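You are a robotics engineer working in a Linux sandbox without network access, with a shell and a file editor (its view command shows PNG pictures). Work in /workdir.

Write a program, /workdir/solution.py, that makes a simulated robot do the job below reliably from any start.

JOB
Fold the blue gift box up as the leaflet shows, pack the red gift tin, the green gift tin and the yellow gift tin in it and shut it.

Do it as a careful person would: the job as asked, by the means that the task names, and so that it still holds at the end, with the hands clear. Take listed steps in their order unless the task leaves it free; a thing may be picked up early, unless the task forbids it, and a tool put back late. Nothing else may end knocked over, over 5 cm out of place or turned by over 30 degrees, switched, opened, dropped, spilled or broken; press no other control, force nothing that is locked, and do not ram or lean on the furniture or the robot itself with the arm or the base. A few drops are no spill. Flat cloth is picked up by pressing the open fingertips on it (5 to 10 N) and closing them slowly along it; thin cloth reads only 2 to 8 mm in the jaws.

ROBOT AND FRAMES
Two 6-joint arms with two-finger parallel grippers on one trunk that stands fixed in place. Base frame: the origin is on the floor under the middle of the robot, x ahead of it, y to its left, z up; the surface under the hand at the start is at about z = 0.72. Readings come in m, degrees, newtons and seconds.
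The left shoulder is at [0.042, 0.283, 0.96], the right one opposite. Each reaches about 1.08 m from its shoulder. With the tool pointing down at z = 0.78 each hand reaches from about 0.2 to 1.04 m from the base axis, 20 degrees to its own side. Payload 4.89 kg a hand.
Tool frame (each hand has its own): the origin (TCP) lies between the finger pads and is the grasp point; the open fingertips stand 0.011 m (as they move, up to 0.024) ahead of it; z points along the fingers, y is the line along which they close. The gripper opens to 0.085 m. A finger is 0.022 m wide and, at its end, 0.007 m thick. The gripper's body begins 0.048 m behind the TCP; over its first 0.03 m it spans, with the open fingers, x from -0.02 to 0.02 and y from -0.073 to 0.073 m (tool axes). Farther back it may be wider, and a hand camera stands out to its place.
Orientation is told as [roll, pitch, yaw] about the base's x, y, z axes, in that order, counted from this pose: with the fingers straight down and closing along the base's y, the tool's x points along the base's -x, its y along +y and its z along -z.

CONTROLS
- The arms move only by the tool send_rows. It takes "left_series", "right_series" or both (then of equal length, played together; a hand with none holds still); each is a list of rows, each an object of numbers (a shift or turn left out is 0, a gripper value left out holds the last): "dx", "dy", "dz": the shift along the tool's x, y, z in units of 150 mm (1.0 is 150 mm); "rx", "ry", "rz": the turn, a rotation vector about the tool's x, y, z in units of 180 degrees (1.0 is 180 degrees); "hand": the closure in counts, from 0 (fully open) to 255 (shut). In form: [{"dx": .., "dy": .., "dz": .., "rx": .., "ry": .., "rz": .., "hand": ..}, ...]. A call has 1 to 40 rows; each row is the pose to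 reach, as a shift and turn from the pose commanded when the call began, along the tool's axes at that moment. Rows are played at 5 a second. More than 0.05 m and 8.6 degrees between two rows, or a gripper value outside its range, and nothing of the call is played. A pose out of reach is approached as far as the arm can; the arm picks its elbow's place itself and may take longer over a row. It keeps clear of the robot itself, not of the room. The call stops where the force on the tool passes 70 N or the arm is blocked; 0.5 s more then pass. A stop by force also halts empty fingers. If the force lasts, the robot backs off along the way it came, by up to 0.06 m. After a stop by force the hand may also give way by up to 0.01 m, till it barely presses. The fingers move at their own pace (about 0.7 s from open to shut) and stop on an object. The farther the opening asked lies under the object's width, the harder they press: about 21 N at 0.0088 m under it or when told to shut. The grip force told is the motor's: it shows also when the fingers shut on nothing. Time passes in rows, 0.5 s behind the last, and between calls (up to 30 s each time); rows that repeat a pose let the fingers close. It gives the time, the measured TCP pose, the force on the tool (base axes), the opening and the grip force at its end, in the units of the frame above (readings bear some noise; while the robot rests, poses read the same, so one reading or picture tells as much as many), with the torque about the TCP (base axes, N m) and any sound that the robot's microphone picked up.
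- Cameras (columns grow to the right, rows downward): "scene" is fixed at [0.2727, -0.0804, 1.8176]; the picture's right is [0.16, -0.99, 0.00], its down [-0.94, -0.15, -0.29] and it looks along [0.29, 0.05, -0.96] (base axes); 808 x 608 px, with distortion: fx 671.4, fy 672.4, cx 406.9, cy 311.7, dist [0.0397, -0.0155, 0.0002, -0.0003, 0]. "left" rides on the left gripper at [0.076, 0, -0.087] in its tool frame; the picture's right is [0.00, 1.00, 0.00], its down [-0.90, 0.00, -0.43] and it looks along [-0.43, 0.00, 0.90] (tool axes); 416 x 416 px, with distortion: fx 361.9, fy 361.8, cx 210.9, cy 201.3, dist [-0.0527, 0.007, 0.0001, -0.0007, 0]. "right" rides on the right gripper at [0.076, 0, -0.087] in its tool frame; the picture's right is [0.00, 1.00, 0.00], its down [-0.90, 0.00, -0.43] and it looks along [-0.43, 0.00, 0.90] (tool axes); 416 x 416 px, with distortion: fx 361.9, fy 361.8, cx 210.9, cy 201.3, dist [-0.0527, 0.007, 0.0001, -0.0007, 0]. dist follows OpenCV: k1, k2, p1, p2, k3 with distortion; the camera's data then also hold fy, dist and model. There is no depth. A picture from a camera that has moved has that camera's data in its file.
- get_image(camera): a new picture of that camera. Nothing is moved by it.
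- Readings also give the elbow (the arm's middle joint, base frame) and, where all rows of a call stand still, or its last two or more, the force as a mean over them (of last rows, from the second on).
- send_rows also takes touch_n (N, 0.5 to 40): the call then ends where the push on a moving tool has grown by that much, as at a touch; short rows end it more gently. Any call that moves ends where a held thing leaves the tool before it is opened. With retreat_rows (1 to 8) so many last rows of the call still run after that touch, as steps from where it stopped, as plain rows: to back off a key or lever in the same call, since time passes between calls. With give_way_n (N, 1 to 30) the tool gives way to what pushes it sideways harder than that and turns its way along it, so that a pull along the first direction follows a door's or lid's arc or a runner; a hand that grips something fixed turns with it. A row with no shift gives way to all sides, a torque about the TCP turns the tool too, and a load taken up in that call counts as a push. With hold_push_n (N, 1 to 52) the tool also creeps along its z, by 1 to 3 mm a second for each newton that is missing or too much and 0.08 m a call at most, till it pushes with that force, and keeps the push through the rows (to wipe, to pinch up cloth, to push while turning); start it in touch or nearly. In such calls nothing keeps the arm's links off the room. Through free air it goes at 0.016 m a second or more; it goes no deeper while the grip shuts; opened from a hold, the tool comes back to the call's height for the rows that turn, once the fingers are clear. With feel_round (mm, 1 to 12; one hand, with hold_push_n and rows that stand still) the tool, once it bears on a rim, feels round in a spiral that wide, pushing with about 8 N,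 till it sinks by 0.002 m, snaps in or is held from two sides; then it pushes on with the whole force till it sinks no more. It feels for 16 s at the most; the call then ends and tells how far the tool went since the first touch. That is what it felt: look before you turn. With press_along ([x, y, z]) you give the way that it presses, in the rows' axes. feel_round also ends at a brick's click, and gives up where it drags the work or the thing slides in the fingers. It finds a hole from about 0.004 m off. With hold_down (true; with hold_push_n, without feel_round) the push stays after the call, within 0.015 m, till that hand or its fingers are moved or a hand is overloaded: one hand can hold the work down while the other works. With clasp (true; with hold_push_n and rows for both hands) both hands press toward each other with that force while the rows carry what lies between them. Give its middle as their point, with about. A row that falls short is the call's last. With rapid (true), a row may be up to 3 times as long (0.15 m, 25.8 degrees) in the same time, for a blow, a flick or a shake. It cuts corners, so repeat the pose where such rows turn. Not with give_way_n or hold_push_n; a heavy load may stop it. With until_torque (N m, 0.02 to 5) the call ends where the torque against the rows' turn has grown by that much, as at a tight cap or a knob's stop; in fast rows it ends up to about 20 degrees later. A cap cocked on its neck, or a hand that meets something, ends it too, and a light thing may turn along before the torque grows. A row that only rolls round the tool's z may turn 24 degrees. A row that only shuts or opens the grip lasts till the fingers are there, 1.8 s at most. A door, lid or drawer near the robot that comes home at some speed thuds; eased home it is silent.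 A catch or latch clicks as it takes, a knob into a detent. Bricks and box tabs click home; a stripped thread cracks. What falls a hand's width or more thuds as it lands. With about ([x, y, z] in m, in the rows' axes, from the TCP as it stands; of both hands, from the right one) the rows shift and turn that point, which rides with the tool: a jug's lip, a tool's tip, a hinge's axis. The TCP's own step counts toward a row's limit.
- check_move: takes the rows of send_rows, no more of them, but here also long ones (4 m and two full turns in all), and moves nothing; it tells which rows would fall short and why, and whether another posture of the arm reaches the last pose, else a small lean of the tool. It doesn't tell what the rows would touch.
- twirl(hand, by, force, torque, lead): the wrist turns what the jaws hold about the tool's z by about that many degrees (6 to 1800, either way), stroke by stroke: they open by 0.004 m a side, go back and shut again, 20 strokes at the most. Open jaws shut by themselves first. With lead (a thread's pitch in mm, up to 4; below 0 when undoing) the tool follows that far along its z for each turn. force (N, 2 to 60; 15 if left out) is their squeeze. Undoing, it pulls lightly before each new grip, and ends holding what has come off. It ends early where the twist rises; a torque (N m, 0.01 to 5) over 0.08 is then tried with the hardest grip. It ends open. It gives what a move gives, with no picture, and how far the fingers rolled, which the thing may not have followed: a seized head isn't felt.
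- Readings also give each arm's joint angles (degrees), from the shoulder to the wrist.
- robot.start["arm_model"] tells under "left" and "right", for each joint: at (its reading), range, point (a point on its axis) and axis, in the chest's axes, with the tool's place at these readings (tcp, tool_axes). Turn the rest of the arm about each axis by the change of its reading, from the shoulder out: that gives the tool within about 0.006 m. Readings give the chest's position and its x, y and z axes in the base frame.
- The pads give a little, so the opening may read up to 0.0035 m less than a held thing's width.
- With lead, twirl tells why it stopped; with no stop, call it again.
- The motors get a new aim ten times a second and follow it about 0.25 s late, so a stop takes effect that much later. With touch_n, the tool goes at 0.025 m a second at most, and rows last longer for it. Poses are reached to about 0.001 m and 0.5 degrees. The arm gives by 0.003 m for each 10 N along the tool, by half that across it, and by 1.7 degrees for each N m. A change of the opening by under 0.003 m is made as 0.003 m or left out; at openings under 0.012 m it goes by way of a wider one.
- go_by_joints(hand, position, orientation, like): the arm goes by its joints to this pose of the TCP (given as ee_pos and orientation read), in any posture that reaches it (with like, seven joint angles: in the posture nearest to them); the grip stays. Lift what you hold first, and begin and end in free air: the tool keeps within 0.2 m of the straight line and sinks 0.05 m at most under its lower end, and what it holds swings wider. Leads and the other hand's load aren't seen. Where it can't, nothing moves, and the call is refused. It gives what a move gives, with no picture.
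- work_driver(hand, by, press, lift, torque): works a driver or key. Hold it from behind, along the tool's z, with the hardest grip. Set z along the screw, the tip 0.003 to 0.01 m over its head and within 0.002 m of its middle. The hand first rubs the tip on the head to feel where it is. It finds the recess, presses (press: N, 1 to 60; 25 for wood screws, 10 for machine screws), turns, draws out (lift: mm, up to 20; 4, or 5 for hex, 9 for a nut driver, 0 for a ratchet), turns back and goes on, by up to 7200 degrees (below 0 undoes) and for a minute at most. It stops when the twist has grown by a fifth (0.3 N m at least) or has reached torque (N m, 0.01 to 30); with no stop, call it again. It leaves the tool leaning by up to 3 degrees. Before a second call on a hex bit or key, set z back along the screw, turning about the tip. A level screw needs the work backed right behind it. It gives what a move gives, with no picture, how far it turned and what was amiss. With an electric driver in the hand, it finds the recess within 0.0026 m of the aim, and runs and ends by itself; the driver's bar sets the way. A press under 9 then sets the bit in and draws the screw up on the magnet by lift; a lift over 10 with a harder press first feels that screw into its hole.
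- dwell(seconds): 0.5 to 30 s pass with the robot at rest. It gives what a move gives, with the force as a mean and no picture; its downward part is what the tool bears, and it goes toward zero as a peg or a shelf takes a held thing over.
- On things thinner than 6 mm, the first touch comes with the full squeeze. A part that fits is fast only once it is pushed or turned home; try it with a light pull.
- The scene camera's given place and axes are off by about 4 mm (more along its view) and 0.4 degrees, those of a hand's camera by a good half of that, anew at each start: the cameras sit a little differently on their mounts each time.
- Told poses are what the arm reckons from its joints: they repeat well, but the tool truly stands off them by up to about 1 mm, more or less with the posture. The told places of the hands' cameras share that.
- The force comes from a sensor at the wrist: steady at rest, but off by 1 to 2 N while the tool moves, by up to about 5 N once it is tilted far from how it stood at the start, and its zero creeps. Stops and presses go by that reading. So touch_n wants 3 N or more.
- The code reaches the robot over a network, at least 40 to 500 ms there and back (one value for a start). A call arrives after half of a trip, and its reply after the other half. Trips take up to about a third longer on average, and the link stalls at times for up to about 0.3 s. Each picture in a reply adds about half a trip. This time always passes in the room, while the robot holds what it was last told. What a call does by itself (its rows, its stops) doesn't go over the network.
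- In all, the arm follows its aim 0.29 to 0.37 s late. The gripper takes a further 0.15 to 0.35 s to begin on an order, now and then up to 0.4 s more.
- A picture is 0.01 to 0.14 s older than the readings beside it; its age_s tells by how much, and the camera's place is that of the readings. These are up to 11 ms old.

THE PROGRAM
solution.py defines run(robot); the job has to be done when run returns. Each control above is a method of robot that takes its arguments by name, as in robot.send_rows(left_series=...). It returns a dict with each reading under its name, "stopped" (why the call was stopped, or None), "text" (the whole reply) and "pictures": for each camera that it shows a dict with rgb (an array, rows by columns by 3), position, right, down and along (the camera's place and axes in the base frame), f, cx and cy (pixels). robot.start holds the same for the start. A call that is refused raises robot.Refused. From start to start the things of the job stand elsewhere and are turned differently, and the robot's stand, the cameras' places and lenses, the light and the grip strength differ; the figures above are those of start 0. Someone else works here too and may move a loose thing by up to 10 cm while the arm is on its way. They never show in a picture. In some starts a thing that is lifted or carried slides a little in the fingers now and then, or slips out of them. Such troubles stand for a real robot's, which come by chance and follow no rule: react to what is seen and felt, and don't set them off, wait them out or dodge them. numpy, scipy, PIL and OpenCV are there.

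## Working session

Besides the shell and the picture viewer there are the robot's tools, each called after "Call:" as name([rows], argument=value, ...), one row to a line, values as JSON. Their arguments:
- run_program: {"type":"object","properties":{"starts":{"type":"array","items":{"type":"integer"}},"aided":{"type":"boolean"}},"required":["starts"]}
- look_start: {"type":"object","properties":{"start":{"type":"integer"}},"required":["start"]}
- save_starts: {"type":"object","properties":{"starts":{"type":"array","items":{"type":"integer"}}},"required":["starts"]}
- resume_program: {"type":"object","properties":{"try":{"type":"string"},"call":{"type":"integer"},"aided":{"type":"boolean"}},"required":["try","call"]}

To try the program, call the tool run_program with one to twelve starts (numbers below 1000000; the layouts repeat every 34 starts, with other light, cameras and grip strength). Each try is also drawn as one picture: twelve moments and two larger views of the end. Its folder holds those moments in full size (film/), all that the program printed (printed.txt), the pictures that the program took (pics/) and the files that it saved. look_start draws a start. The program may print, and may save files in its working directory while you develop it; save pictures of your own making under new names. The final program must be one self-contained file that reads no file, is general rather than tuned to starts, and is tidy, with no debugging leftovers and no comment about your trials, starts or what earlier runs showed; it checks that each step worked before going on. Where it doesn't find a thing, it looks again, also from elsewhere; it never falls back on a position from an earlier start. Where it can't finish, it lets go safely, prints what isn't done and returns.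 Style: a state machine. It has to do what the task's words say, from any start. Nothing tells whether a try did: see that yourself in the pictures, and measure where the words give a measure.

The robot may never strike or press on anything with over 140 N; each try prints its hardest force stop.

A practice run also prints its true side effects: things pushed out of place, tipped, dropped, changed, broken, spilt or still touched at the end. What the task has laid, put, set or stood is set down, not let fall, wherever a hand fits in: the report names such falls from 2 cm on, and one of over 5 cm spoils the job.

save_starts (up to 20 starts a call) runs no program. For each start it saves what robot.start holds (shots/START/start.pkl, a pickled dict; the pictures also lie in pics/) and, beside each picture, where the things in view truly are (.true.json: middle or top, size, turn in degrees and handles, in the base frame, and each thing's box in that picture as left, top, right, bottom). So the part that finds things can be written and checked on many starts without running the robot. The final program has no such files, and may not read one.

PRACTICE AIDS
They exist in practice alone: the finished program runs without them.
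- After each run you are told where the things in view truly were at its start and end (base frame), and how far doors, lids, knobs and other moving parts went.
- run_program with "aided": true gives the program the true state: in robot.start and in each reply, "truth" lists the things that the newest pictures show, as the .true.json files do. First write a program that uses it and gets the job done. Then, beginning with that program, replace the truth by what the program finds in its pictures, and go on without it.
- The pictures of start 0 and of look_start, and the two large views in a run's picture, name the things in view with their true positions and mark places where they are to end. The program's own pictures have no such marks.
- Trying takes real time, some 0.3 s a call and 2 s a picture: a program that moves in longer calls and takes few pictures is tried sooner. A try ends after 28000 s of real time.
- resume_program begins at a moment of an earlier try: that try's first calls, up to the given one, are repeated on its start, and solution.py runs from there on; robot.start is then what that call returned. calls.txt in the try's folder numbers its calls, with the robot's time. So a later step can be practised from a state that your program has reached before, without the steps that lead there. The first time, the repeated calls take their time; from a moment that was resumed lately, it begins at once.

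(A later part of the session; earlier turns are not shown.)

```bash
cd /workdir; cat dev/p2_model.py dev/p5_job.py
```

```text
# ---------------------------------------------------------------- the box and the tins (mm)
# The blank lies inside up in its own frame: u to the right, v toward the lid. Every crease folds upward.

CARD = 1.6
BASE_U, BASE_V = 115.8, 66.1
WALL_U, WALL, WALL_TOP = 113.4, 52.0, 4.8
LID_U, LID, FLAP = 107.4, 129.7, 46.9
WALL_FACE = BASE_U + 1.5
RIM = WALL + CARD / 2
TIN_LENGTH, TIN_WIDTH, TIN_HEIGHT, TIN_CORNER = 102.0, 54.0, 22.0, 14.0
ALONG_U, ALONG_V, UPRIGHT = np.eye(3)


def arc(centre, radius, first, last):
    return [(centre[0] + radius * cos(angle), centre[1] + radius * sin(angle)) for angle in sweep(first, last, 23)]


def both_halves(half):
    """An outline that is symmetric about its panel's middle line."""
    return half + [(out, -across) for out, across in half[::-1]]


class Panel:
    """A rigid piece of the blank. Its outline is given as (out from its crease, across)."""

    def __init__(self, parent, crease, outward, across, outline):
        self.parent, self.crease = parent, np.array([*crease, CARD / 2])
        self.axis = np.cross([*outward, 0], UPRIGHT)
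        self.outline = crease + np.array(outline, float) @ np.array([outward, across])


def blank_panels():
    lid_v = BASE_V + WALL
    wall = [(0, WALL_U), (WALL, WALL_U)]
    panels = {
        "base": Panel(None, (0, -BASE_V), (0, 1), (1, 0), both_halves([(0, BASE_U), (2 * BASE_V, BASE_U)])),
        "front": Panel("base", (0, -BASE_V), (0, -1), (1, 0), both_halves(wall + arc((WALL, 0), 10.5, 90, 170))),
        "back": Panel("base", (0, BASE_V), (0, 1), (1, 0), both_halves(wall)),
        "lid": Panel("back", (0, lid_v), (0, 1), (1, 0), both_halves([(0, LID_U), (LID, LID_U)])),
        "flap": Panel("lid", (0, lid_v + LID), (0, 1), (1, 0),
                      both_halves([(0, 103.4)] + arc((FLAP - 20, 83.4), 20, 90, 0)))}
    ear = [(0, 2), (0, 51), (36.6, 48.4), (61.8, 35.4), (61.8, 6), (58.6, 2.2)]
    wing = [(0, 1.5), (6.6, 3), (15, 8.7), (20, 13.7), (27.4, 23.7), (38.2, 43.7), (44, 57), (44, 110), (0, 126)]
    for side, name in HAND.items():
        def beside(parent, u, v, outline, across=1):
            return Panel(parent, (side * u, v), (side, 0), (0, across), outline)

        panels[f"{name} front ear"] = beside("front", WALL_U, -BASE_V, ear, -1)
        panels[f"{name} back ear"] = beside("back", WALL_U, BASE_V, ear)
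        panels[f"{name} wing"] = beside("lid", LID_U, lid_v, wing)
        panels[f"{name} outer"] = beside("base", BASE_U, 0, both_halves([(0, 65.5), (WALL, 65.5)]))
        panels[f"{name} top"] = beside(f"{name} outer", BASE_U + WALL, 0, both_halves([(0, 63.5), (WALL_TOP, 63.5)]))
        panels[f"{name} inner"] = beside(f"{name} top", BASE_U + WALL + WALL_TOP, 0,
                                         both_halves([(0, 63.2), (50.5, 60.3)]))
    return panels


class Blank:
    """The panels, with points along their outlines and a map of which panel lies where when flat."""

    CORNER = np.array([-240, -130])

    def __init__(self):
        self.panels = blank_panels()
        self.labels = np.full((440, 480), -1, np.int16)
        points, normals, owners = [], [], []
        for index, panel in enumerate(self.panels.values()):
            outline = panel.outline
            cv2.fillPoly(self.labels, [np.int32((outline - self.CORNER) * 16)], index, shift=4)
            clockwise = np.sign(cv2.contourArea(np.float32(outline), oriented=True))
            for first, last in zip(outline, np.roll(outline, -1, 0)):
                step = last - first
                count = round(np.hypot(*step) / 6)
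                points += [first + step * (i + 0.5) / count for i in range(count)]
                normals += [clockwise * np.array([step[1], -step[0]]) / np.hypot(*step)] * count
                owners += [index] * count
        self.owners = np.array(owners)
        self.points = np.pad(points, ((0, 0), (0, 1)), constant_values=CARD / 2)
        self.normals = np.pad(normals, ((0, 0), (0, 1)))
        self.cut = self.label_at(self.points + 2 * self.normals) < 0

    def label_at(self, points):
        column, row = np.moveaxis(np.rint(np.clip(points[..., :2] - self.CORNER, 0, [479, 439])).astype(int), -1, 0)
        return self.labels[row, column]

    def carried_by(self, names):
        """These panels and all that hang on them."""
        carried = list(names)
        for name, panel in self.panels.items():
            carried += [name] * (panel.parent in carried)
        return carried

    def folded(self, frame, angles):
        """For each panel, the turn and shift that take it from the flat blank to the base frame (mm)."""
        level = np.eye(3)
        level[:2, :2] = frame.axes
        placed = {None: (level, frame.world((0, 0, 0)) * 1000)}
        for name, panel in self.panels.items():
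            turn, shift = placed[panel.parent]
            fold = cv2.Rodrigues(panel.axis * math.radians(angles.get(name, 0.0)))[0]
            placed[name] = turn @ fold, shift + turn @ (panel.crease - fold @ panel.crease)
        return [np.array(part) for part in zip(*list(placed.values())[1:])]

    def placed(self, turns, shifts, index, points):
        """Where points come to lie that belong with these outline points."""
        return np.einsum("nij,nj->ni", turns[self.owners[index]], points) + shifts[self.owners[index]]

    def first_hit(self, turns, shifts, eye, points):
        """How far before each point the line of sight first meets a panel; -inf where it meets none."""
        distance = np.linalg.norm(points - eye, axis=1)
        start = np.einsum("pji,pj->pi", turns, eye - shifts)[:, None]
        along = np.einsum("pji,nj->pni", turns, (points - eye) / distance[:, None])
        reach = (CARD / 2 - start[..., 2]) / np.where(along[..., 2] == 0, 1e-9, along[..., 2])
        hit = self.label_at(start + reach[..., None] * along) == np.arange(len(turns))[:, None]
        return np.where(hit & (reach > 0), distance - reach, -np.inf).max(0)


BLANK = Blank()


# ---------------------------------------------------------------- the job

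FOLDING_V, PACKING_V = 22, 90           # how far the base's middle lies from the table's edge (mm)
PLACES = {"red": -45, "green": 45, "yellow": 0}                     # the u at which each tin is laid
SLOTS = {"red": (-84, -36), "green": (36, 84), "yellow": (-9, 9)}   # and between which it has to stay
SIDE_STAGES = np.array([(0, 0, 0), (34, 5, 51), (51, 40, 76), (90, 94, 85)])    # flat, creased, rolled, locked
EARS = {(side, toward): f"{HAND[side]} {wall} ear" for side in HAND for toward, wall in ((-1, "front"), (1, "back"))}
WIDEST_TURN = 54                        # how far the line between the sliding hands may be turned
NEARBY, ANYWHERE = (130, 42), (300, 180)    # how far the box is sought (mm, degrees)
MOST_VISITS = 9                         # how often a state is entered without progress before the job is given up


class Job:
    """A state machine: each state does one step, checks it and returns the state that is to follow."""

    def __init__(self, robot):
        self.robot, self.arms = robot, Arms(robot)
        self.moves = Moves(self.arms)
        self.known = dict.fromkeys(BLANK.panels, 0.0)
        self.pictures = [Picture(camera, robot.start["pictures"][camera]) for camera in CAMERAS]
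        self.tins, self.packed, self.locked = {}, [], []
        self.choices, self.way_back = [], []
        self.calibrated, self.after_slide = False, None

    def run(self):
        state, visits = self.survey, collections.Counter()
        while state:
            attempt = state, len(self.locked), len(self.packed)
            visits[attempt] += 1
            try:
                if visits[attempt] > MOST_VISITS:
                    self.back_off()
                    print("Not done:", self.left_to_do())
                    return
                following = state()
                if state == self.slide != following:
                    visits[attempt] = 0
                state = following
            except (Setback, self.robot.Refused) as trouble:
                print(f"{state.__name__}: {trouble}")
                self.back_off()
        print("Done: the box is folded, packed and shut.")

    def left_to_do(self):
        steps = ["folding the box"] * (len(self.locked) < 2)
        steps += [f"packing the {colour} tin" for colour in PLACES if colour not in self.packed]
        return ", ".join([*steps, "shutting the lid"])

    def back_off(self):
        """Draws both hands back along their fingers; a held tin goes back to where it was taken from."""
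        arms = self.arms
        for side in HAND:
            try:
                arms.resume(side)
                if self.way_back and self.way_back[0] == side and self.moves.holds_tin(side):
                    self.put_back(*self.way_back)
                way = arms.like(side, opening=min(arms.opening(side) + 12, WIDEST))
                if way[2] < TABLE + CLEAR / 1000:
                    drawn = way.copy()
                    drawn[:3] -= 0.12 * tool_pose(way)[1][:, 2]
                    arms.move(side, *[way] * 4, drawn)
                    arms.move(side, arms.like(side, z=CLEAR + 20, pace=FAST))
            except (Setback, self.robot.Refused) as trouble:
                print(f"backing off: {trouble}")
        self.way_back, self.pictures = [], None

    def put_back(self, side, tin, way):
        nearest = np.argmin([np.linalg.norm(point[:2] - self.arms.way[side][:2]) for point in way])
        floor = CARD * self.moves.in_box(tin)
        self.moves.carry(side, way[nearest::-1], tin, floor)
        self.moves.set_down(side, tin, floor)

    # ---- looking

    def look(self, pose=None, cameras=CAMERAS):
        if pose:
            with contextlib.suppress(OutOfReach):
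                self.arms.go({side: [pose(side)] * 2 for side in HAND})
            for side in HAND:
                self.arms.resume(side)
        self.pictures = [Picture(camera, self.robot.get_image(camera=camera)["pictures"][camera]) for camera in cameras]
        return self.pictures

    def viewpoints(self):
        """Ever other poses from which to look for a thing."""
        return [lambda side, view=view: self.moves.overlook(side, *view)
                for view in ((330, 20, 0), (430, 60, 30), (220, 170, 0), (330, 250, 100))]

    def believe(self, known):
        self.known, self.moves.box = known, frame_of(known)

    def expect(self, angles, *choices):
        """Notes, ahead of a stroke, the angles that it should leave and those among which the next look chooses."""
        self.known, self.choices = {**self.known, **angles}, choices

    def follow(self):
        """Looks at the box and updates its pose and its creases."""
        loose = ["lid", "flap", "left wing", "right wing"] + ["front", "back"] * (not self.locked)
        loose += [name for angles in self.choices for name in angles[0] if "ear" not in name]
        spread = {**POSE_SPREAD, **(dict.fromkeys(loose, 4) if self.calibrated else MOUNT_SPREAD)}
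        poses = self.moves.watch, *self.viewpoints()
        for pose, scope, share in zip(poses, (NEARBY, ANYWHERE, ANYWHERE), (0.3, 0.28, 0.25)):
            pictures = self.look(pose)
            best = refit_box(pictures, self.known, self.moves.table, spread, self.choices, scope)
            found, in_view = support(pictures, best)
            if found > max(100, share * in_view):
                self.choices = []
                return self.believe(best)
        raise Setback("the box is not to be seen")

    def sight_tin(self, colour):
        """A tin's frame from the newest picture that shows it best; None where none shows it well."""
        fits = [fit_tin(picture, self.known, patch)
                for picture in self.pictures for patch in tin_patches(picture, colour)]
        frame, misfit = min(fits, key=lambda fit: fit[1], default=(None, math.inf))
        return frame if frame and misfit < (4 if self.moves.in_box(frame) else 2.5) else None

    def find_tin(self, colour):
        for pose in [None] * bool(self.pictures) + self.viewpoints():
            if pose:
                self.look(pose)
            if tin := self.sight_tin(colour):
                return tin
        raise Setback(f"the {colour} tin is not to be seen")

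    # ---- getting the blank ready

    def survey(self):
        """Finds the table's edge and the blank."""
        moves = self.moves
        moves.table = moves.table or find_edge(self.look(cameras=["scene"])[0], {}, Frame(0.55, 0, 0), 220)
        if not moves.table:
            self.arms.go({side: [Frame(0.5, 0, 0).side(side).at(450, 0, 330, pace=FAST)] for side in HAND})
            return self.survey
        middle = dict(zip(POSE_SPREAD, (*moves.table.world((0, 200)) * 1000, 0)))
        for pose in self.viewpoints():
            pictures = self.look(pose)
            fits = [fit_box(pictures, trial, {**POSE_SPREAD, **MOUNT_SPREAD}, (12, 9, 6, 4, 2.5, 2))
                    for trial in search_box(pictures, {**self.known, **middle}, moves.table, *ANYWHERE)]
            best = max(fits, key=lambda trial: support(pictures, trial)[0])
            found, in_view = support(pictures, best)
            if found > max(200, 0.45 * in_view):
                self.believe(best)
                self.measure_edge(pictures)
                return self.clear_tins
        raise Setback("the blank is not to be seen")

    def measure_edge(self, pictures):
        """The table's front face can only make its edge seem nearer, so the farther sightings count."""
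        table = self.moves.table
        found = [edge for picture in pictures if (edge := find_edge(picture, self.known, table, 25))]
        if found:
            v = np.percentile([table.local(edge.origin)[1] for edge in found], 70)
            self.moves.table = Frame(*table.world((0, v)), np.median([edge.turn for edge in found]))

    def slide_path(self, goal_v):
        """The frames through which the box goes to its place. It turns near the edge, and only while it slides."""
        table, box, pivot = self.moves.table, self.moves.box, self.pivot()
        (u, v), turn = table.local(box.world((0, pivot))), wrap(box.turn - table.turn)
        if self.known["back"] > 20:
            between = [(u / 2, max((v + goal_v) / 2, goal_v + 15 + 3 * abs(turn)), turn / 2)]
        else:
            turning_v = max(goal_v + pivot + 40, 130 * (abs(turn) > 30))
            between = [(u / 2, turning_v, turn * (abs(turn) > 15)), (0, turning_v, 0)]
        corners = np.array([(u, v, turn), *between, (0, goal_v + pivot, 0)])
        frames = [Frame(*box.origin, table.turn + turn)]
        for first, last in zip(corners, corners[1:]):
            steps = math.ceil(np.abs((last - first) / (30, 30, 7)).max())
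            for u, v, turn in np.linspace(first, last, steps + 1)[1:]:
                at_pivot = Frame(*table.world((u, v)), table.turn + turn)
                frames.append(Frame(*at_pivot.world((0, -pivot)), at_pivot.turn))
        return frames

    def pivot(self):
        """The v of the point about which the box is turned."""
        return 45 if self.known["back"] < 20 else 3

    def room_for_tins(self):
        """Points on the table, and for each how far a tin there would stay from the box's way and the hands' work."""
        grid = np.stack(np.meshgrid(np.arange(-650, 651.0, 5), np.arange(0, 501.0, 5)), -1)
        points = self.moves.table.world(grid)
        taken = (abs(grid[..., 0]) < 225) & (grid[..., 1] < 330)
        for frame in self.slide_path(FOLDING_V):
            taken |= BLANK.label_at(frame.local(points)) >= 0
        return points, 5 * cv2.distanceTransform(np.uint8(~taken), cv2.DIST_L2, 5) - 70

    def parking_place(self, colour, points, room):
        """The nearest place on bare table that is clear of the box's way and of the other tins."""
        tin = self.tins[colour]
        bare = np.any([picture.from_above(self.known, picture.bare, points, 0) > 0.5 for picture in self.pictures], 0)
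        for other in self.tins.values():
            bare |= np.linalg.norm(points - other.origin, axis=-1) < 0.085
        bare |= BLANK.label_at(self.moves.box.local(points)) >= 0
        bare = cv2.morphologyEx(np.uint8(bare), cv2.MORPH_CLOSE, np.ones((3, 3)))
        margin = 5 * cv2.distanceTransform(np.pad(bare, 1), cv2.DIST_L2, 5)[1:-1, 1:-1]
        apart = np.min([np.linalg.norm(points - other.origin, axis=-1)
                        for other in self.tins.values() if other is not tin], 0)
        u, v = np.moveaxis(self.moves.table.local(points), -1, 0)
        lack = [20 - room, 75 - margin, 140 - 1000 * apart, v - 320, abs(u) - 500]
        cost = 1000 * np.linalg.norm(points - tin.origin, axis=-1) + 20 * np.maximum(lack, 0).sum(0)
        cost[u * self.moves.table.local(tin.origin)[0] < 0] = np.inf
        return Frame(*points.reshape(-1, 2)[cost.argmin()], tin.turn)

    def clear_tins(self):
        """Moves one tin at a time out of the blank's way."""
        self.tins = {colour: self.find_tin(colour) for colour in PLACES if colour not in self.packed}
        points, room = self.room_for_tins()
        for colour, tin in self.tins.items():
            if room.flat[np.linalg.norm(points - tin.origin, axis=-1).argmin()] < 0:
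                place = self.parking_place(colour, points, room)
                side, tin = self.pick(colour)
                place.turn = tin.turn
                self.lay(side, tin, [self.moves.over_tin(spot, CARRY, pace=25) for spot in (tin, place)], place)
                self.look(self.viewpoints()[0])
                return self.clear_tins
        self.after_slide = FOLDING_V, self.calibrate
        return self.slide

    def in_place(self, goal_v, slack=5):
        table, box = self.moves.table, self.moves.box
        u, v = table.local(box.origin)
        return abs(u) < 5 * slack and abs(v - goal_v) < slack and abs(wrap(box.turn - table.turn)) < slack / 2

    def slide(self):
        """Slides the box to its place at the table's edge."""
        goal_v, following = self.after_slide
        if not self.pictures:
            self.follow()
        frames, pivot = self.slide_path(goal_v), self.pivot()
        turn = frames[0].turn - self.moves.table.turn
        skew = 90 * round(turn / 90)
        frames = [frame for frame in frames if abs(frame.turn - self.moves.table.turn - skew) <= WIDEST_TURN]
        pressed = [Frame(*frame.world((0, pivot)), frame.turn - skew) for frame in frames]
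        on_table = [(self.moves.table.local(frame.origin)[1] - 12) / (abs(sin(frame.turn)) + 0.01) for frame in pressed]
        self.moves.slide(pressed, max(50, min(140 if pivot > 20 else 55, *on_table)))
        self.believe({**self.known, **dict(zip(POSE_SPREAD, (*frames[-1].origin * 1000, frames[-1].turn)))})
        self.follow()
        return following if self.in_place(goal_v) else self.slide

    def ready(self, goal_v, state, slack=7):
        """Whether the box lies where a state needs it; if not, the slide that mends it leads back to that state."""
        if not self.pictures:
            self.follow()
        self.after_slide = goal_v, state
        return self.in_place(goal_v, slack)

    def calibrate(self):
        """Fits the cameras' mounts to views of the flat blank from three sides."""
        pictures = self.pictures or self.look(self.moves.watch)
        for u, v, spin in ((210, 80, 85), (160, 190, 160)):
            pictures = pictures + self.look(lambda side: self.moves.box.side(side).at(u, v, 240, spin, pace=FAST),
                                            HAND.values())
        self.believe(fit_box(pictures, self.known, {**POSE_SPREAD, **MOUNT_SPREAD}, (5, 3, 2, 2)))
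        self.measure_edge(pictures[3:])
        self.calibrated = True
        self.follow()
        return self.raise_back

    # ---- folding

    def raise_back(self):
        if not self.ready(FOLDING_V, self.raise_back):
            return self.slide
        if self.known["back"] < 25:
            self.expect({"back": 36}, span("back", 0, 70))
            self.moves.raise_back()
            self.follow()
            return self.raise_back
        return self.fold_back

    def fold_back(self):
        if not self.ready(FOLDING_V, self.fold_back):
            return self.slide
        raised = self.known["back"]
        self.expect({"back": 78}, span("back", 0, 88), span("lid", -12, 20),
                    *[span(f"{name} wing", -20, 100) for name in HAND.values()])
        self.moves.fold_back(raised)
        self.follow()
        return self.fold_front if self.known["back"] > 68 else self.raise_back

    def fold_front(self):
        if not self.ready(FOLDING_V, self.fold_front):
            return self.slide
        self.expect({"front": 81, EARS[LEFT, -1]: -33, EARS[RIGHT, -1]: -33}, span("front", 0, 100))
        self.moves.fold_front()
        self.follow()
        return self.fold_ears if self.known["front"] > 64 else self.fold_front

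    def fold_ears(self):
        if not self.ready(FOLDING_V, self.fold_ears):
            return self.slide
        due = [ear for ear, name in EARS.items() if self.known[name] < 55]
        if not due:
            return self.fold_side
        self.expect({EARS[ear]: 77 for ear in due}, span("back", 56, 96), *[span(EARS[ear], -48, 112) for ear in due])
        for side in sorted({side for side, _ in due}):
            self.moves.hold(-side)
            for toward in (-1, 1):
                if (side, toward) in due:
                    self.moves.fold_ear(side, toward, self.known["back" if toward > 0 else "front"])
            self.arms.move(side, self.moves.watch(side))
            self.moves.let_go(-side)
        self.follow()
        return self.fold_ears

    def fold_side(self):
        """Rolls one double wall over its ears till its tabs click."""
        moves, side = self.moves, LEFT if self.locked else RIGHT
        parts = [f"{HAND[side]} {part}" for part in ("outer", "top", "inner")]
        if not self.pictures:
            self.follow()
        outer, top, inner = (self.known[part] for part in parts)
        if outer > 82 and top + inner > 160:
            self.locked.append(side)
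            self.expect({**dict(zip(parts, SIDE_STAGES[-1])), EARS[side, -1]: 90, EARS[side, 1]: 90, "front": 88})
            self.follow()
            return self.pack if len(self.locked) == 2 else self.fold_side
        if not self.ready(FOLDING_V, self.fold_side):
            return self.slide
        stages = np.transpose([np.interp(sweep(0, 3, 0.125), range(4), column) for column in SIDE_STAGES.T])
        self.expect({}, [dict(zip(parts, stage)) for stage in stages], span("back", 60, 96))
        moves.hold(-side)
        if top + inner < 40:
            moves.crease_side(side)
        moves.raise_side(side)
        if not self.locked:
            self.arms.move(-side, self.arms.like(-side, z=100))
            moves.press_ears(-side)
        moves.roll_side(side)
        self.arms.move(-side, self.arms.like(-side, z=100))
        moves.drag(side, PACKING_V - 6 - moves.table.local(moves.box.origin)[1])
        self.known.update(zip(POSE_SPREAD, moves.box.origin * 1000))
        moves.hold(-side)
        if moves.lock_side(side):
            self.expect({**dict(zip(parts, SIDE_STAGES[-1])), "front": 88, "back": 89}, *self.choices)
        moves.leave_wall(side)
        moves.let_go(-side)
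        self.follow()
        return self.fold_side

    # ---- packing

    def pick(self, colour):
        """Takes a tin with the hand on its side, after a last look from close by."""
        tin = self.tins[colour]
        side = RIGHT if self.moves.table.local(tin.origin)[0] > 0 else LEFT
        self.arms.move(side, self.moves.over_tin(tin, 230, 74, FAST))
        for _ in range(4):
            self.arms.move(side, *[self.moves.over_tin(tin, 110, 74, FAST)] * 2)
            self.look(cameras=[HAND[side]])
            aimed, tin = tin, self.sight_tin(colour)
            if not tin:
                break
            tin.turn = aimed.turn + wrap(tin.turn - aimed.turn, 180)
            if np.linalg.norm(tin.origin - aimed.origin) < 0.015:
                self.moves.take_tin(side, tin)
                return side, tin
        raise Setback(f"the {colour} tin is no longer where it was")

    def lay(self, side, tin, way, place, floor=0.0):
        self.way_back = [side, tin, way]
        self.moves.carry(side, way, place, floor)
        self.moves.set_down(side, place, floor)
        self.way_back = []

    def in_slot(self, colour, tin):
        u, v = self.moves.box.local(tin.origin)
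        square = abs(wrap(tin.turn - self.moves.box.turn, 180)) < 9
        return square and SLOTS[colour][0] < u < SLOTS[colour][1] and -5 < v < 14

    def pack(self):
        """Lays the next tin in the box, or lays it anew if it is not in its slot; the last goes between the others."""
        moves, colour = self.moves, list(PLACES)[len(self.packed)]
        ready = self.ready(PACKING_V, self.pack, 12)
        tin = self.tins[colour] = self.find_tin(colour)
        if not (ready or self.packed or moves.in_box(tin)):         # only the empty box can be slid
            return self.slide
        if self.in_slot(colour, tin):
            self.packed.append(colour)
            return self.fold_wings if len(self.packed) == len(PLACES) else self.pack
        if len(self.packed) == 2 and not moves.in_box(tin):
            moves.spread(RIGHT)
            self.arms.move(RIGHT, moves.watch(RIGHT))
        side, tin = self.pick(colour)
        place = Frame(*moves.box.world((PLACES[colour], 4)), moves.box.turn)
        self.lay(side, tin, moves.way_to_box(side, tin, place), place, CARD)
        self.follow()
        return self.pack

    # ---- shutting

    def lid_angle(self):
        """How far the lid stands from shut."""
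        return 180 - self.known["back"] - self.known["lid"]

    def fold_wings(self):
        if not self.pictures:
            self.follow()
        due = {side: f"{name} wing" for side, name in HAND.items() if self.known[f"{name} wing"] < 80}
        if not due:
            return self.fold_flap
        self.expect(dict.fromkeys(due.values(), 88), span("lid", -20, 20),
                    *[span(wing, -20, 120) for wing in due.values()])
        for side in due:
            self.moves.pinch_lid(-side, self.lid_angle())
            self.moves.fold_wing(side, self.lid_angle())
            self.arms.move(side, self.moves.watch(side))
            self.moves.release_lid(-side)
        self.follow()
        return self.fold_wings

    def fold_flap(self):
        if not self.pictures:
            self.follow()
        if self.known["flap"] > 58:
            return self.shut
        lid, flap = self.lid_angle(), self.known["flap"]
        self.expect({"lid": -35, "flap": 74}, span("lid", -70, 20), span("flap", 0, 110))
        self.moves.pinch_lid(RIGHT, lid, flap)
        self.moves.fold_flap(lid, flap)
        self.follow()
        return self.fold_flap

    def lid_down(self, least):
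        """Whether the lid has come down by that angle and stays there, as it does only with its flap tucked in."""
        lid = lid_by_print(self.look(self.moves.watch), self.known)
        if lid and lid > least:
            return True
        if lid:
            self.expect({"lid": lid}, span("flap", 0, 110))
        self.follow()
        return False

    def shut(self):
        if not self.pictures:
            self.follow()
        lid = self.lid_angle()
        if self.known["flap"] < 35 and lid > 20:
            return self.fold_flap
        self.expect({"lid": 90, "flap": 89, "back": 90}, span("lid", -40, 92), span("flap", 0, 110))
        self.moves.shut_lid(lid)
        return self.press_lid if self.lid_down(78) else self.shut

    def press_lid(self):
        if not self.pictures:
            self.follow()
        self.moves.press_lid()
        return None if self.lid_down(87) else self.shut


def run(robot):
    Job(robot).run()
```

```bash
cd /workdir; cat dev/p4_eyes.py; cat dev/probe.py dev/pv.py dev/build.sh dev/chk.py
```

```text
# ---------------------------------------------------------------- seeing
# What is known of the box is a dict: "x", "y" (mm) and "turn" of its frame, the angle of each crease by its
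# panel's name, and under (camera, 0 to 5) the small error of each camera's mount (mm, degrees).

CAMERAS = ("scene", "left", "right")
MOUNT_SPREAD = {(camera, index): size * (1.0 if camera == "scene" else 0.55)
                for camera in CAMERAS for index, size in enumerate((3, 3, 5, 0.35, 0.35, 0.35))}
POSE_SPREAD = {"x": 30, "y": 30, "turn": 10}
# First and last hue, and the saturation that all of a tin's patch has and that its core has.
TIN_COLOURS = {"red": (335, 378, 0.2, 0.35), "green": (66, 180, 0.11, 0.22), "yellow": (33, 62, 0.4, 0.5)}


def frame_of(known):
    return Frame(known["x"] / 1000, known["y"] / 1000, known["turn"])


class Picture:
    """A camera's picture, with its colours scaled so that the table is white."""

    def __init__(self, camera, data):
        self.camera, self.data = camera, data
        rgb = cv2.GaussianBlur(np.float32(data["rgb"]), (0, 0), 0.6)
        dimmest = rgb.min(2)
        self.rgb = rgb / np.median(rgb[dimmest > 0.8 * np.percentile(dimmest, 92)], axis=0)
        red, green, blue = cv2.split(self.rgb)
        self.shade = np.log(green + blue + 0.05)
        self.pale = (red - 0.6 * blue) / 0.4            # 1 on the table and on cut edges, below 0 on blue card
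        self.hue, self.saturation, self.value = cv2.split(cv2.cvtColor(self.rgb, cv2.COLOR_RGB2HSV))
        self.blue = (red < 0.65 * blue) & (red < 0.5) & (blue > 0.12)
        self.bare = (self.saturation < 0.17) & (self.value > 0.55)

    def pose(self, known):
        mount = np.array([known.get((self.camera, index), 0.0) for index in range(6)])
        axes = np.array([self.data[name] for name in ("right", "down", "along")], float)
        return 1000 * np.array(self.data["position"]) + mount[:3] @ axes, cv2.Rodrigues(np.radians(mount[3:]))[0] @ axes

    def project(self, known, points):
        """Pixels of points in the base frame (mm)."""
        eye, axes = self.pose(known)
        x, y, depth = np.moveaxis((points - eye) @ axes.T, -1, 0)
        x, y = x / np.maximum(depth, 1), y / np.maximum(depth, 1)
        k1, k2, p1, p2, k3 = self.data.get("dist", [0] * 5)
        r2 = np.minimum(x * x + y * y, 1.5)
        radial = 1 + r2 * (k1 + r2 * (k2 + r2 * k3))
        x, y = x * radial + 2 * p1 * x * y + p2 * (r2 + 2 * x * x), y * radial + p1 * (r2 + 2 * y * y) + 2 * p2 * x * y
        fx, fy = self.data["f"], self.data.get("fy", self.data["f"])
        return np.stack([fx * x + self.data["cx"], fy * y + self.data["cy"]], -1)

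    def on_level(self, known, pixels, height=0.0):
        """Roughly where the lines of sight through pixels meet a level above the table (mm)."""
        eye, axes = self.pose(known)
        rays = (np.asarray(pixels) - (self.data["cx"], self.data["cy"])) / self.data["f"] @ axes[:2] + axes[2]
        return eye[:2] + rays[..., :2] * (1000 * TABLE + height - eye[2]) / np.minimum(rays[..., 2:], -1e-3)

    def sample(self, layer, pixels, outside=np.nan):
        pixels = np.float32(pixels)
        return cv2.remap(np.float32(layer), pixels[..., 0], pixels[..., 1], cv2.INTER_LINEAR, borderValue=outside)

    def from_above(self, known, layer, points, outside=np.nan):
        """A layer's values at a grid of points (m) on the table."""
        points = np.pad(points, ((0, 0), (0, 0), (0, 1)), constant_values=TABLE)
        return self.sample(layer, self.project(known, points * 1000), outside)

    def edges(self, known, panels=tuple(BLANK.panels)):
        """The outline points of these panels that are in view and at which the card ends: their indices, their
        places on the card's near face when flat, their pixels and the outward direction in the picture."""
        turns, shifts = BLANK.folded(frame_of(known), known)
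        eye = self.pose(known)[0]
        index = np.flatnonzero(np.isin(list(BLANK.panels), panels)[BLANK.owners])
        facing = np.sign(np.einsum("pi,pi->p", turns[..., 2], eye - shifts))
        flat = BLANK.points[index] + np.outer(facing[BLANK.owners[index]], UPRIGHT * CARD / 2)
        normal = BLANK.normals[index]
        point, beyond, along = (BLANK.placed(turns, shifts, index, flat + step)
                                for step in (0, 4 * normal, np.cross(normal, UPRIGHT)))
        pixel = self.project(known, point)
        outward = (self.project(known, along) - pixel) @ [[0, 1], [-1, 0]]
        outward *= np.sign(np.sum(outward * (self.project(known, beyond) - pixel), 1))[:, None]
        outward /= np.linalg.norm(outward, axis=1, keepdims=True) + 1e-9
        cut = BLANK.cut[index]
        seen = ((BLANK.first_hit(turns, shifts, eye, point) < 3)
                & (cut | np.isinf(BLANK.first_hit(turns, shifts, eye, beyond)))
                & np.all((pixel > 3) & (pixel < np.array(self.pale.shape[::-1]) - 4), 1))
        seen &= cut | (spatial.KDTree(pixel[seen & cut]).query(pixel)[0] > 7)       # no edge counts twice
        return index[seen], flat[seen], pixel[seen], outward[seen]

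    def find_edges(self, pixel, outward, reach):
        """Looks along each direction for where the blue ends: how far off that is (pixels), and how clearly."""
        if not len(pixel):
            return np.zeros(0), np.zeros(0)
        steps = np.arange(-reach - 1.5, reach + 1.75, 0.5)
        pale = np.minimum(self.sample(self.pale, pixel[:, None] + steps[:, None] * outward[:, None]), 1.0)
        from_blue = np.minimum(pale, np.roll(pale, 1, 1))[:, :-4] < 0.15
        rise = np.nan_to_num((pale[:, 4:] - pale[:, :-4]) * from_blue)
        steps = steps[2:-2]
        best = np.argmax(rise * np.exp(-0.5 * (steps / (0.8 * reach)) ** 2), 1)
        weight = np.maximum(rise, 0) ** 2 * (np.abs(steps - steps[best, None]) <= 1) + 1e-12
        return weight @ steps / weight.sum(1), np.clip(rise[np.arange(len(best)), best] / 0.25 - 0.6, 0, 1)

    def contrast(self, pixel, outward, reach):
        """How clearly the card's shade changes across each of these places, from -0.5 to 0.5."""
        if not len(pixel):
            return np.zeros(0)
        lines = pixel[:, None] + np.arange(-reach - 1.5, reach + 1.6)[:, None] * outward[:, None]
        along = (outward @ [[0, 1], [-1, 0]])[:, None]
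        shade = np.mean([self.sample(self.shade, lines + step * along) for step in (-2, 0, 2)], 0)
        change = np.nan_to_num(np.abs(shade[:, 3:] - shade[:, :-3]).max(1))
        return self.sample(self.blue, lines, 0).max(1) * (np.clip(change / 0.2, 0, 1) - 0.5)


def fit_box(pictures, known, spread, reaches, panels=tuple(BLANK.panels)):
    """Fits the figures named in spread to these panels' edges, which are sought within ever fewer pixels."""
    names, sigma = list(spread), np.array(list(spread.values()), float)
    prior = np.array([0.0 if name in MOUNT_SPREAD else known.get(name, 0.0) for name in names])
    values = np.array([known.get(name, 0.0) for name in names], float)

    def misfit(trial):
        trial = {**known, **dict(zip(names, trial))}
        placing = BLANK.folded(frame_of(trial), trial)
        return np.concatenate([((view.project(trial, BLANK.placed(*placing, index, flat)) - pixel) * outward).sum(1)
                               for view, (index, flat, pixel, outward) in zip(pictures, edges)])

    for reach in reaches:
        edges = [picture.edges(known, panels) for picture in pictures]
        off, clear = np.concatenate([view.find_edges(*edge[2:], reach) for view, edge in zip(pictures, edges)], 1)
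        slopes = np.transpose([misfit(values + step) / 0.05 for step in 0.05 * np.eye(len(names))])
        change = np.zeros(len(names))
        for scale in (reach, reach / 2, reach / 4, reach / 4):
            weighted = slopes.T * clear / (1 + ((slopes @ change - off) / scale) ** 2) ** 2
            change = np.linalg.solve(weighted @ slopes + np.diag(sigma ** -2),
                                     weighted @ off + (prior - values) / sigma ** 2)
        values += change
        known = {**known, **dict(zip(names, values))}
    return known


def support(pictures, known):
    """How many outline points show as edges, and how many are in view."""
    off, clear = np.concatenate([picture.find_edges(*picture.edges(known)[2:], 1.5) for picture in pictures], 1)
    return np.sum(clear / (1 + (off / 1.5) ** 2)), len(clear)


def search_box(pictures, known, table, shift, turn):
    """Poses, within that far of the known one, with blue just inside the card's outline and table just outside."""
    index = np.flatnonzero(BLANK.cut)[::3]
    inside, outside = (BLANK.points[index] + step * BLANK.normals[index] for step in (-8, 8))
    here, at_origin = (BLANK.folded(frame, known) for frame in (frame_of(known), Frame(0, 0, 0)))
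    probes = []
    for picture in pictures:
        pixels = np.moveaxis(np.indices(picture.blue.shape)[::-1], 0, -1)
        u, v = np.moveaxis(table.local(picture.on_level(known, pixels) / 1000), -1, 0)
        card = picture.blue & (v > 0) & (abs(u) < 500)
        free = np.isinf(BLANK.first_hit(*here, picture.pose(known)[0], BLANK.placed(*here, index, outside)))
        pair = [(cv2.GaussianBlur(np.float32(layer), (0, 0), 2), BLANK.placed(*at_origin, index, flat)[free])
                for layer, flat in ((card, inside), (picture.bare, outside))]
        probes.append((picture, pair))

    def best_by_angle(middle, shift, shift_step, turn, turn_step):
        xs, ys = (sweep(middle[name] - shift, middle[name] + shift, shift_step) for name in "xy")
        places = np.array([(x, y, 0) for x in xs for y in ys])
        found = []
        for angle in sweep(middle["turn"] - turn, middle["turn"] + turn, turn_step):
            turned = turn_of(angle, 0, 0).apply
            score = sum(np.prod([picture.sample(layer, picture.project(known, places[:, None] + turned(points)), 0)
                                 for layer, points in pair], 0).sum(1) for picture, pair in probes)
            found.append((score.max(), dict(zip(POSE_SPREAD, (*places[score.argmax(), :2], wrap(angle))))))
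        return [pose for _, pose in sorted(found, key=lambda pair: -pair[0])]

    poses = []
    for pose in best_by_angle(known, shift, 10, turn, 5):
        if len(poses) < 4 and all(abs(wrap(pose["turn"] - other["turn"])) > 20 for other in poses):
            poses.append(best_by_angle(pose, 16, 4, 6, 2)[0])
    return [{**known, **pose} for pose in poses]


def span(name, first, last):
    """The angles among which to seek one crease."""
    return [{name: angle} for angle in sweep(first, last, 2 if name in ("back", "lid") else 4)]


def choose_angles(pictures, known, choices, reach):
    """Of several settings of some creases, the one at which the panels that they carry show best."""
    carried = BLANK.carried_by(choices[0])

    def score(angles):
        total = 0.0
        for picture in pictures:
            pixel, outward = picture.edges({**known, **angles}, carried)[2:]
            off, clear = picture.find_edges(pixel, outward, reach + 0.5)
            total += np.sum(0.5 * clear / (1 + (off / (reach + 0.5)) ** 2) + picture.contrast(pixel, outward, reach))
        return total

    return max(choices, key=score)


def refit_box(pictures, known, table, spread, choices, scope):
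    """The box as the pictures show it, sought where it was and elsewhere within that scope (mm, degrees)."""
    moved = BLANK.carried_by(["lid", *(name for angles in choices for name in angles[0])])

    def settle(trial):
        trial = fit_box(pictures, trial, POSE_SPREAD, (12, 8, 5), [name for name in BLANK.panels if name not in moved])
        for reach, reaches in ((3, (7, 4, 3)), (1, (3, 2, 2))):
            for angles in choices:
                trial = {**trial, **choose_angles(pictures, trial, angles, reach)}
            trial = fit_box(pictures, trial, spread, reaches)
        return trial

    elsewhere = [trial for trial in search_box(pictures, known, table, *scope)[:2]
                 if max(abs(wrap(trial[name] - known[name])) for name in POSE_SPREAD) > 4]
    fits = [settle(trial) for trial in (known, *elsewhere)]
    return max(fits, key=lambda fit: support(pictures, fit)[0] * (1.05 if fit is fits[0] else 1))


def lid_by_print(pictures, known):
    """The lid's crease angle at which the print on its outside coincides in two pictures; None if there is none."""
    lid, index = BLANK.panels["lid"], list(BLANK.panels).index("lid")
    flat = lid.crease + np.stack(np.meshgrid(sweep(-85, 85, 2), sweep(15, 115, 2), [-CARD / 2]), -1)[:, :, 0]
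    layers = [cv2.GaussianBlur(picture.pale, (0, 0), 1.2) for picture in pictures]
    best, found = 0.6, None
    for angle in sweep(36, 96, 1):
        turns, shifts = BLANK.folded(frame_of(known), {**known, "lid": angle})
        views = [picture.sample(layer, picture.project(known, flat @ turns[index].T + shifts[index]))
                 for picture, layer in zip(pictures, layers)]
        views = [view - cv2.blur(np.nan_to_num(view), (9, 9)) for view in views]
        for one, other in itertools.combinations(views, 2):
            both = np.isfinite(one + other)
            if both.mean() > 0.4 and (match := np.corrcoef(one[both], other[both])[0, 1]) > best:
                best, found = match, angle
    return found


def find_edge(picture, known, table, reach):
    """The frame on the table's near edge, sought within reach (mm) of the given one; None if it is not in view."""
    vs = np.arange(-reach, reach + 1.0)
    grid = np.stack(np.meshgrid(np.arange(-480, 480.0, 6), vs), -1)
    most, found = 6, None
    for turn in table.turn + np.arange(-3, 3.1, 0.5):
        turned = Frame(*table.origin, turn)
        pale = np.clip(picture.from_above(known, picture.pale, turned.world(grid)), 0.3, 0.9)
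        rise = np.nansum(np.maximum(pale[4:] - pale[:-4], 0), 1)
        if rise.max() > most:
            peak = (rise > 0.85 * rise.max()) & (abs(np.arange(len(rise)) - np.argmax(rise)) < 4)
            most, found = rise.max(), Frame(*turned.world((0, vs[2:-2][peak].mean())), turn)
    return found


def tin_outline():
    half_u, half_v = TIN_WIDTH / 2 - TIN_CORNER, TIN_LENGTH / 2 - TIN_CORNER
    corners = [arc((u * half_u, v * half_v), TIN_CORNER, first, first + 90)
               for (u, v), first in zip([(1, 1), (-1, 1), (-1, -1), (1, -1)], (0, 90, 180, 270))]
    return np.array([(u, v, z) for corner in corners for u, v in corner for z in (0, TIN_HEIGHT)])


def tin_patches(picture, colour):
    """The pixels of the largest patches of a tin's colour, with their glare and their gold rim."""
    def hued(first, last, saturation):
        return np.uint8(((picture.hue - first) % 360 < last - first) & (picture.saturation > saturation)
                        & (picture.saturation * picture.value > 0.04))

    first, last, faint, strong = TIN_COLOURS[colour]
    own = hued(first, last, faint)
    if colour == "yellow":
        own = cv2.morphologyEx(own, cv2.MORPH_OPEN, np.ones((3, 3)))
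    labels = cv2.connectedComponents(cv2.morphologyEx(own, cv2.MORPH_CLOSE, np.ones((5, 5))))[1]
    for label, count in collections.Counter(labels[hued(first, last, strong) * labels > 0]).most_common(3):
        patch = np.uint8(labels == label)
        rim = 1 + 2 * round(math.sqrt(patch.sum()) / 28 + 0.3)
        if count > 40 and patch.sum() > 120:
            yield np.argwhere(patch | cv2.dilate(patch, np.ones((rim, rim))) & hued(-25, 185, 0.2))[:, ::-1]


def fit_tin(picture, known, pixels):
    """The frame of the flat-lying tin that these pixels show, with v along it, and how badly its outline fits (mm)."""
    ways = np.array([(cos(angle), sin(angle)) for angle in range(0, 360, 10)]).T
    extents, outline = (pixels @ ways).max(0), tin_outline()
    middle = picture.on_level(known, pixels.mean(0), TIN_HEIGHT)
    scale = np.linalg.norm([*middle, 1000 * TABLE] - picture.pose(known)[0]) / picture.data["f"]

    def misfit(pose):
        points = Frame(pose[0] / 1000, pose[1] / 1000, pose[2]).world(outline) * 1000
        excess = ((picture.project(known, points) @ ways).max(0) - extents) * scale
        return excess - np.clip(np.median(excess), 0, 3)            # the rim may be missing from the patch

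    fit = min((optimize.least_squares(misfit, (*middle, turn), loss="soft_l1") for turn in (0, 60, 120)),
              key=lambda fit: fit.cost)
    return Frame(*fit.x[:2] / 1000, wrap(fit.x[2], 180)), float(np.sqrt(np.mean(fit.fun ** 2)))
import cv2, numpy as np
def run(robot):
    s=robot.start
    for h in ("left","right"):
        print(h,*[np.round(s[f"{h}_{k}"],4).tolist() for k in ("ee_pos","orientation","force","width","grip_force")])
    print("stopped:",s["stopped"], [l for l in s["text"].splitlines() if "sound" in l or "click" in l or "thud" in l])
    ims=[]
    for c in ("scene","left","right"):
        r=robot.get_image(camera=c)
        im=r["pictures"][c]["rgb"][...,::-1]
        ims.append(im[190:606,200:616] if c=="scene" else im)
    cv2.imwrite("probe.png",np.hstack(ims))
import cv2,glob,sys,numpy as np
fs=sorted(glob.glob('/workdir/runs/*/probe.png'))[-int(sys.argv[1]):];print(fs)
cv2.imwrite('/workdir/v/a.png',np.vstack([cv2.imread(f) for f in fs]))
#!/bin/bash
# build.sh            -> plain solution ; build.sh STOP TIME CORRECT -> with harness
cd /workdir/dev; cat p1_motion.py p2_model.py p3_fold.py p4_eyes.py p5_job.py > ../solution.py
if [ -n "$1" ]; then cat x2.py >> ../solution.py; echo "STOP_AT, TIME_LIMIT, CORRECT = '$1', $2, $3" >> ../solution.py; fi
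python3 -m py_compile ../solution.py && wc -l ../solution.py
import sys,glob,cv2,numpy as np
ims=[]
for d in sorted(glob.glob(f"/workdir/runs/{sys.argv[1]}_start*")):
    P=sorted(glob.glob(d+"/pics/*_right.png"))
    a,b=(cv2.resize(cv2.imread(f),(290,290),interpolation=cv2.INTER_AREA) for f in (P[-2],P[-1]))
    ims.append(cv2.putText(np.hstack([a,b]),d.split("start")[1],(5,22),0,0.8,(0,255,255),2))
ims+=[ims[0]*0]*(-len(ims)%3)
cv2.imwrite("../v/a.png",np.vstack([np.hstack(ims[i:i+3]) for i in range(0,len(ims),3)]))
```

```bash
cd /workdir; sed -n 105,135p runs/052_start364/calls.txt | cut -c1-260; ls runs/052_start364; cat runs/052_start364/printed.txt | cut -c1-220; cp dev/probe.py solution.py
```

```text
105 275.6 s send_rows
106 283.5 s send_rows
107 287.3 s send_rows
108 289.0 s send_rows
109 293.4 s send_rows
110 295.4 s send_rows
111 295.5 s get_image
112 295.7 s get_image
113 295.8 s get_image
114 305.2 s send_rows
115 312.9 s send_rows
116 316.6 s send_rows
117 320.1 s send_rows
118 324.4 s send_rows
119 331.3 s send_rows
120 333.4 s send_rows
121 337.1 s send_rows
122 340.0 s send_rows
123 341.5 s send_rows
124 343.2 s send_rows
125 345.1 s send_rows
126 348.1 s send_rows
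127 352.2 s send_rows
128 355.7 s send_rows
129 357.6 s send_rows
130 361.8 s send_rows
131 365.4 s send_rows
132 366.9 s send_rows
133 370.0 s send_rows
134 371.5 s send_rows
135 375.6 s send_rows
calls.txt
film.png
printed.txt
solution.py
fold_back: a move was stopped: stopped in row 18 (left hand): the force on the tool passed its limit at 70 N (the readings are from after the stop); the commanded pose is now the measured one
fold_side: a move was stopped: stopped in row 18 (right hand): the force on the tool passed its limit at 73 N (the readings are from after the stop); the commanded pose is now the measured one
fold_side: a move was stopped: stopped in row 11 (right hand): the force on the tool passed its limit at 73 N (the readings are from after the stop); the commanded pose is now the measured one
fold_side: a move was stopped: stopped in row 6 (right hand): the force on the tool passed its limit at 78 N (the readings are from after the stop); the commanded pose is now the measured one
fold_side: a move was stopped: stopped in row 10 (right hand): the force on the tool passed its limit at 73 N (the readings are from after the stop); the commanded pose is now the measured one
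Not done: folding the box, packing the red tin, packing the green tin, packing the yellow tin, shutting the lid
```

Call:
resume_program(try="052_start364", call=119)

```text
start 364: the program ran to its end; ended at 332 s after 3 calls; force stops 0; side effects: tin gift is still touched; tin gift right side is still touched; tin gift right inner is still touched; picture: runs/058_start364/film.png
truly, at the start (base frame, m): blue gift box middle [0.707, -0.136, 0.721], turned -90.0 degrees; red gift tin middle [0.678, -0.33, 0.733], turned -171.0 degrees; blue gift box inside top [0.711, -0.136, 0.722], turned -90.0 degrees; green gift tin middle [0.951, -0.482, 0.731], turned 57.0 degrees; yellow gift tin middle [0.797, 0.245, 0.731], turned 170.0 degrees; blue gift box right front ear middle [0.615, -0.278, 0.721], turned to 0.0 degrees (shut 90.0, open 0.0); blue gift box right inner wall middle [0.705, -0.334, 0.721], turned to 0.0 degrees (shut 90.0, open 0.0); blue gift box right wall top middle [0.705, -0.306, 0.721], turned to 0.0 degrees (shut 90.0, open 0.0); blue gift box right outer wall middle [0.706, -0.278, 0.721], turned to -0.0 degrees (shut 90.0, open 0.0); blue gift box front wall middle [0.615, -0.135, 0.721], turned to 0.0 degrees (shut 90.0, open 0.0); blue gift box left front ear middle [0.618, 0.008, 0.721], turned to 0.0 degrees (shut 90.0, open 0.0); blue gift box left inner wall middle [0.709, 0.062, 0.721], turned to -0.0 degrees (shut 90.0, open 0.0); blue gift box right back ear middle [0.796, -0.279, 0.721], turned to 0.0 degrees (shut 90.0, open 0.0); blue gift box left wall top middle [0.708, 0.034, 0.721], turned to -0.0 degrees (shut 90.0, open 0.0); blue gift box left outer wall middle [0.708, 0.006, 0.721], turned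 to 0.0 degrees (shut 90.0, open 0.0); blue gift box back wall middle [0.799, -0.137, 0.721], turned to -0.0 degrees (shut 90.0, open 0.0)
truly, at the end (base frame, m): blue gift box middle [0.635, 0.003, 0.722], turned -92.0 degrees; red gift tin middle [0.681, -0.445, 0.731], turned -171.0 degrees; blue gift box inside top [0.639, 0.003, 0.723], turned -92.0 degrees; green gift tin middle [0.951, -0.482, 0.731], turned 57.0 degrees; yellow gift tin middle [0.781, 0.246, 0.731], turned 129.0 degrees; blue gift box right inner wall middle [0.63, -0.112, 0.784], turned to 103.9 degrees (shut 90.0, open 0.0); blue gift box right wall top middle [0.629, -0.135, 0.773], turned to -10.4 degrees (shut 90.0, open 0.0); blue gift box right outer wall middle [0.63, -0.123, 0.748], turned to 65.1 degrees (shut 90.0, open 0.0); blue gift box right front ear middle [0.586, -0.112, 0.755], turned to 81.8 degrees (shut 90.0, open 0.0); blue gift box right back ear middle [0.678, -0.117, 0.757], turned to 79.4 degrees (shut 90.0, open 0.0); blue gift box left front ear middle [0.594, 0.126, 0.752], turned to 76.1 degrees (shut 90.0, open 0.0); blue gift box left back ear middle [0.688, 0.124, 0.754], turned to 73.2 degrees (shut 90.0, open 0.0); blue gift box left outer wall middle [0.64, 0.145, 0.721], turned to 0.7 degrees (shut 90.0, open 0.0); blue gift box front wall middle [0.562, 0.006, 0.747], turned to 75.1 degrees (shut 90.0, open 0.0); blue gift box back wall middle [0.71, 0.001, 0.747], turned to 69.3 degrees (shut 90.0, open 0.0); blue gift box left wall top middle [0.641, 0.174, 0.721], turned to 0.1 degrees (shut 90.0, open 0.0)
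truly, parts that move: blue gift box right front ear turns from 90 (shut) to 0 (open) degrees: 0 at the start, 0 to 84.2 on the way, 81.8 at the end; blue gift box right inner wall turns from 90 (shut) to 0 (open) degrees: 0 at the start, 0 to 103.9 on the way, 103.9 at the end; blue gift box right wall top turns from 90 (shut) to 0 (open) degrees: 0 at the start, -10.4 to 17.1 on the way, -10.4 at the end; blue gift box right outer wall turns from 90 (shut) to 0 (open) degrees: -0 at the start, -0 to 72.4 on the way, 65.1 at the end; blue gift box front wall turns from 90 (shut) to 0 (open) degrees: 0 at the start, 0 to 75.2 on the way, 75.1 at the end; blue gift box left front ear turns from 90 (shut) to 0 (open) degrees: 0 at the start, 0 to 76.2 on the way, 76.1 at the end; blue gift box left inner wall turns from 90 (shut) to 0 (open) degrees: -0 at the start, -0 to -0 on the way, -0 at the end; blue gift box right back ear turns from 90 (shut) to 0 (open) degrees: 0 at the start, 0 to 82.5 on the way, 79.4 at the end
left [0.6372, 0.0628, 0.7483] [7.6, -21.7, -93.9] [-2.0, 7.6, 16.8] 0.0 17.8
right [0.622, -0.1185, 0.7867] [41.9, -3.5, -4.0] [-3.0, -10.2, -1.8] 0.0544 21.6
stopped: None []
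```

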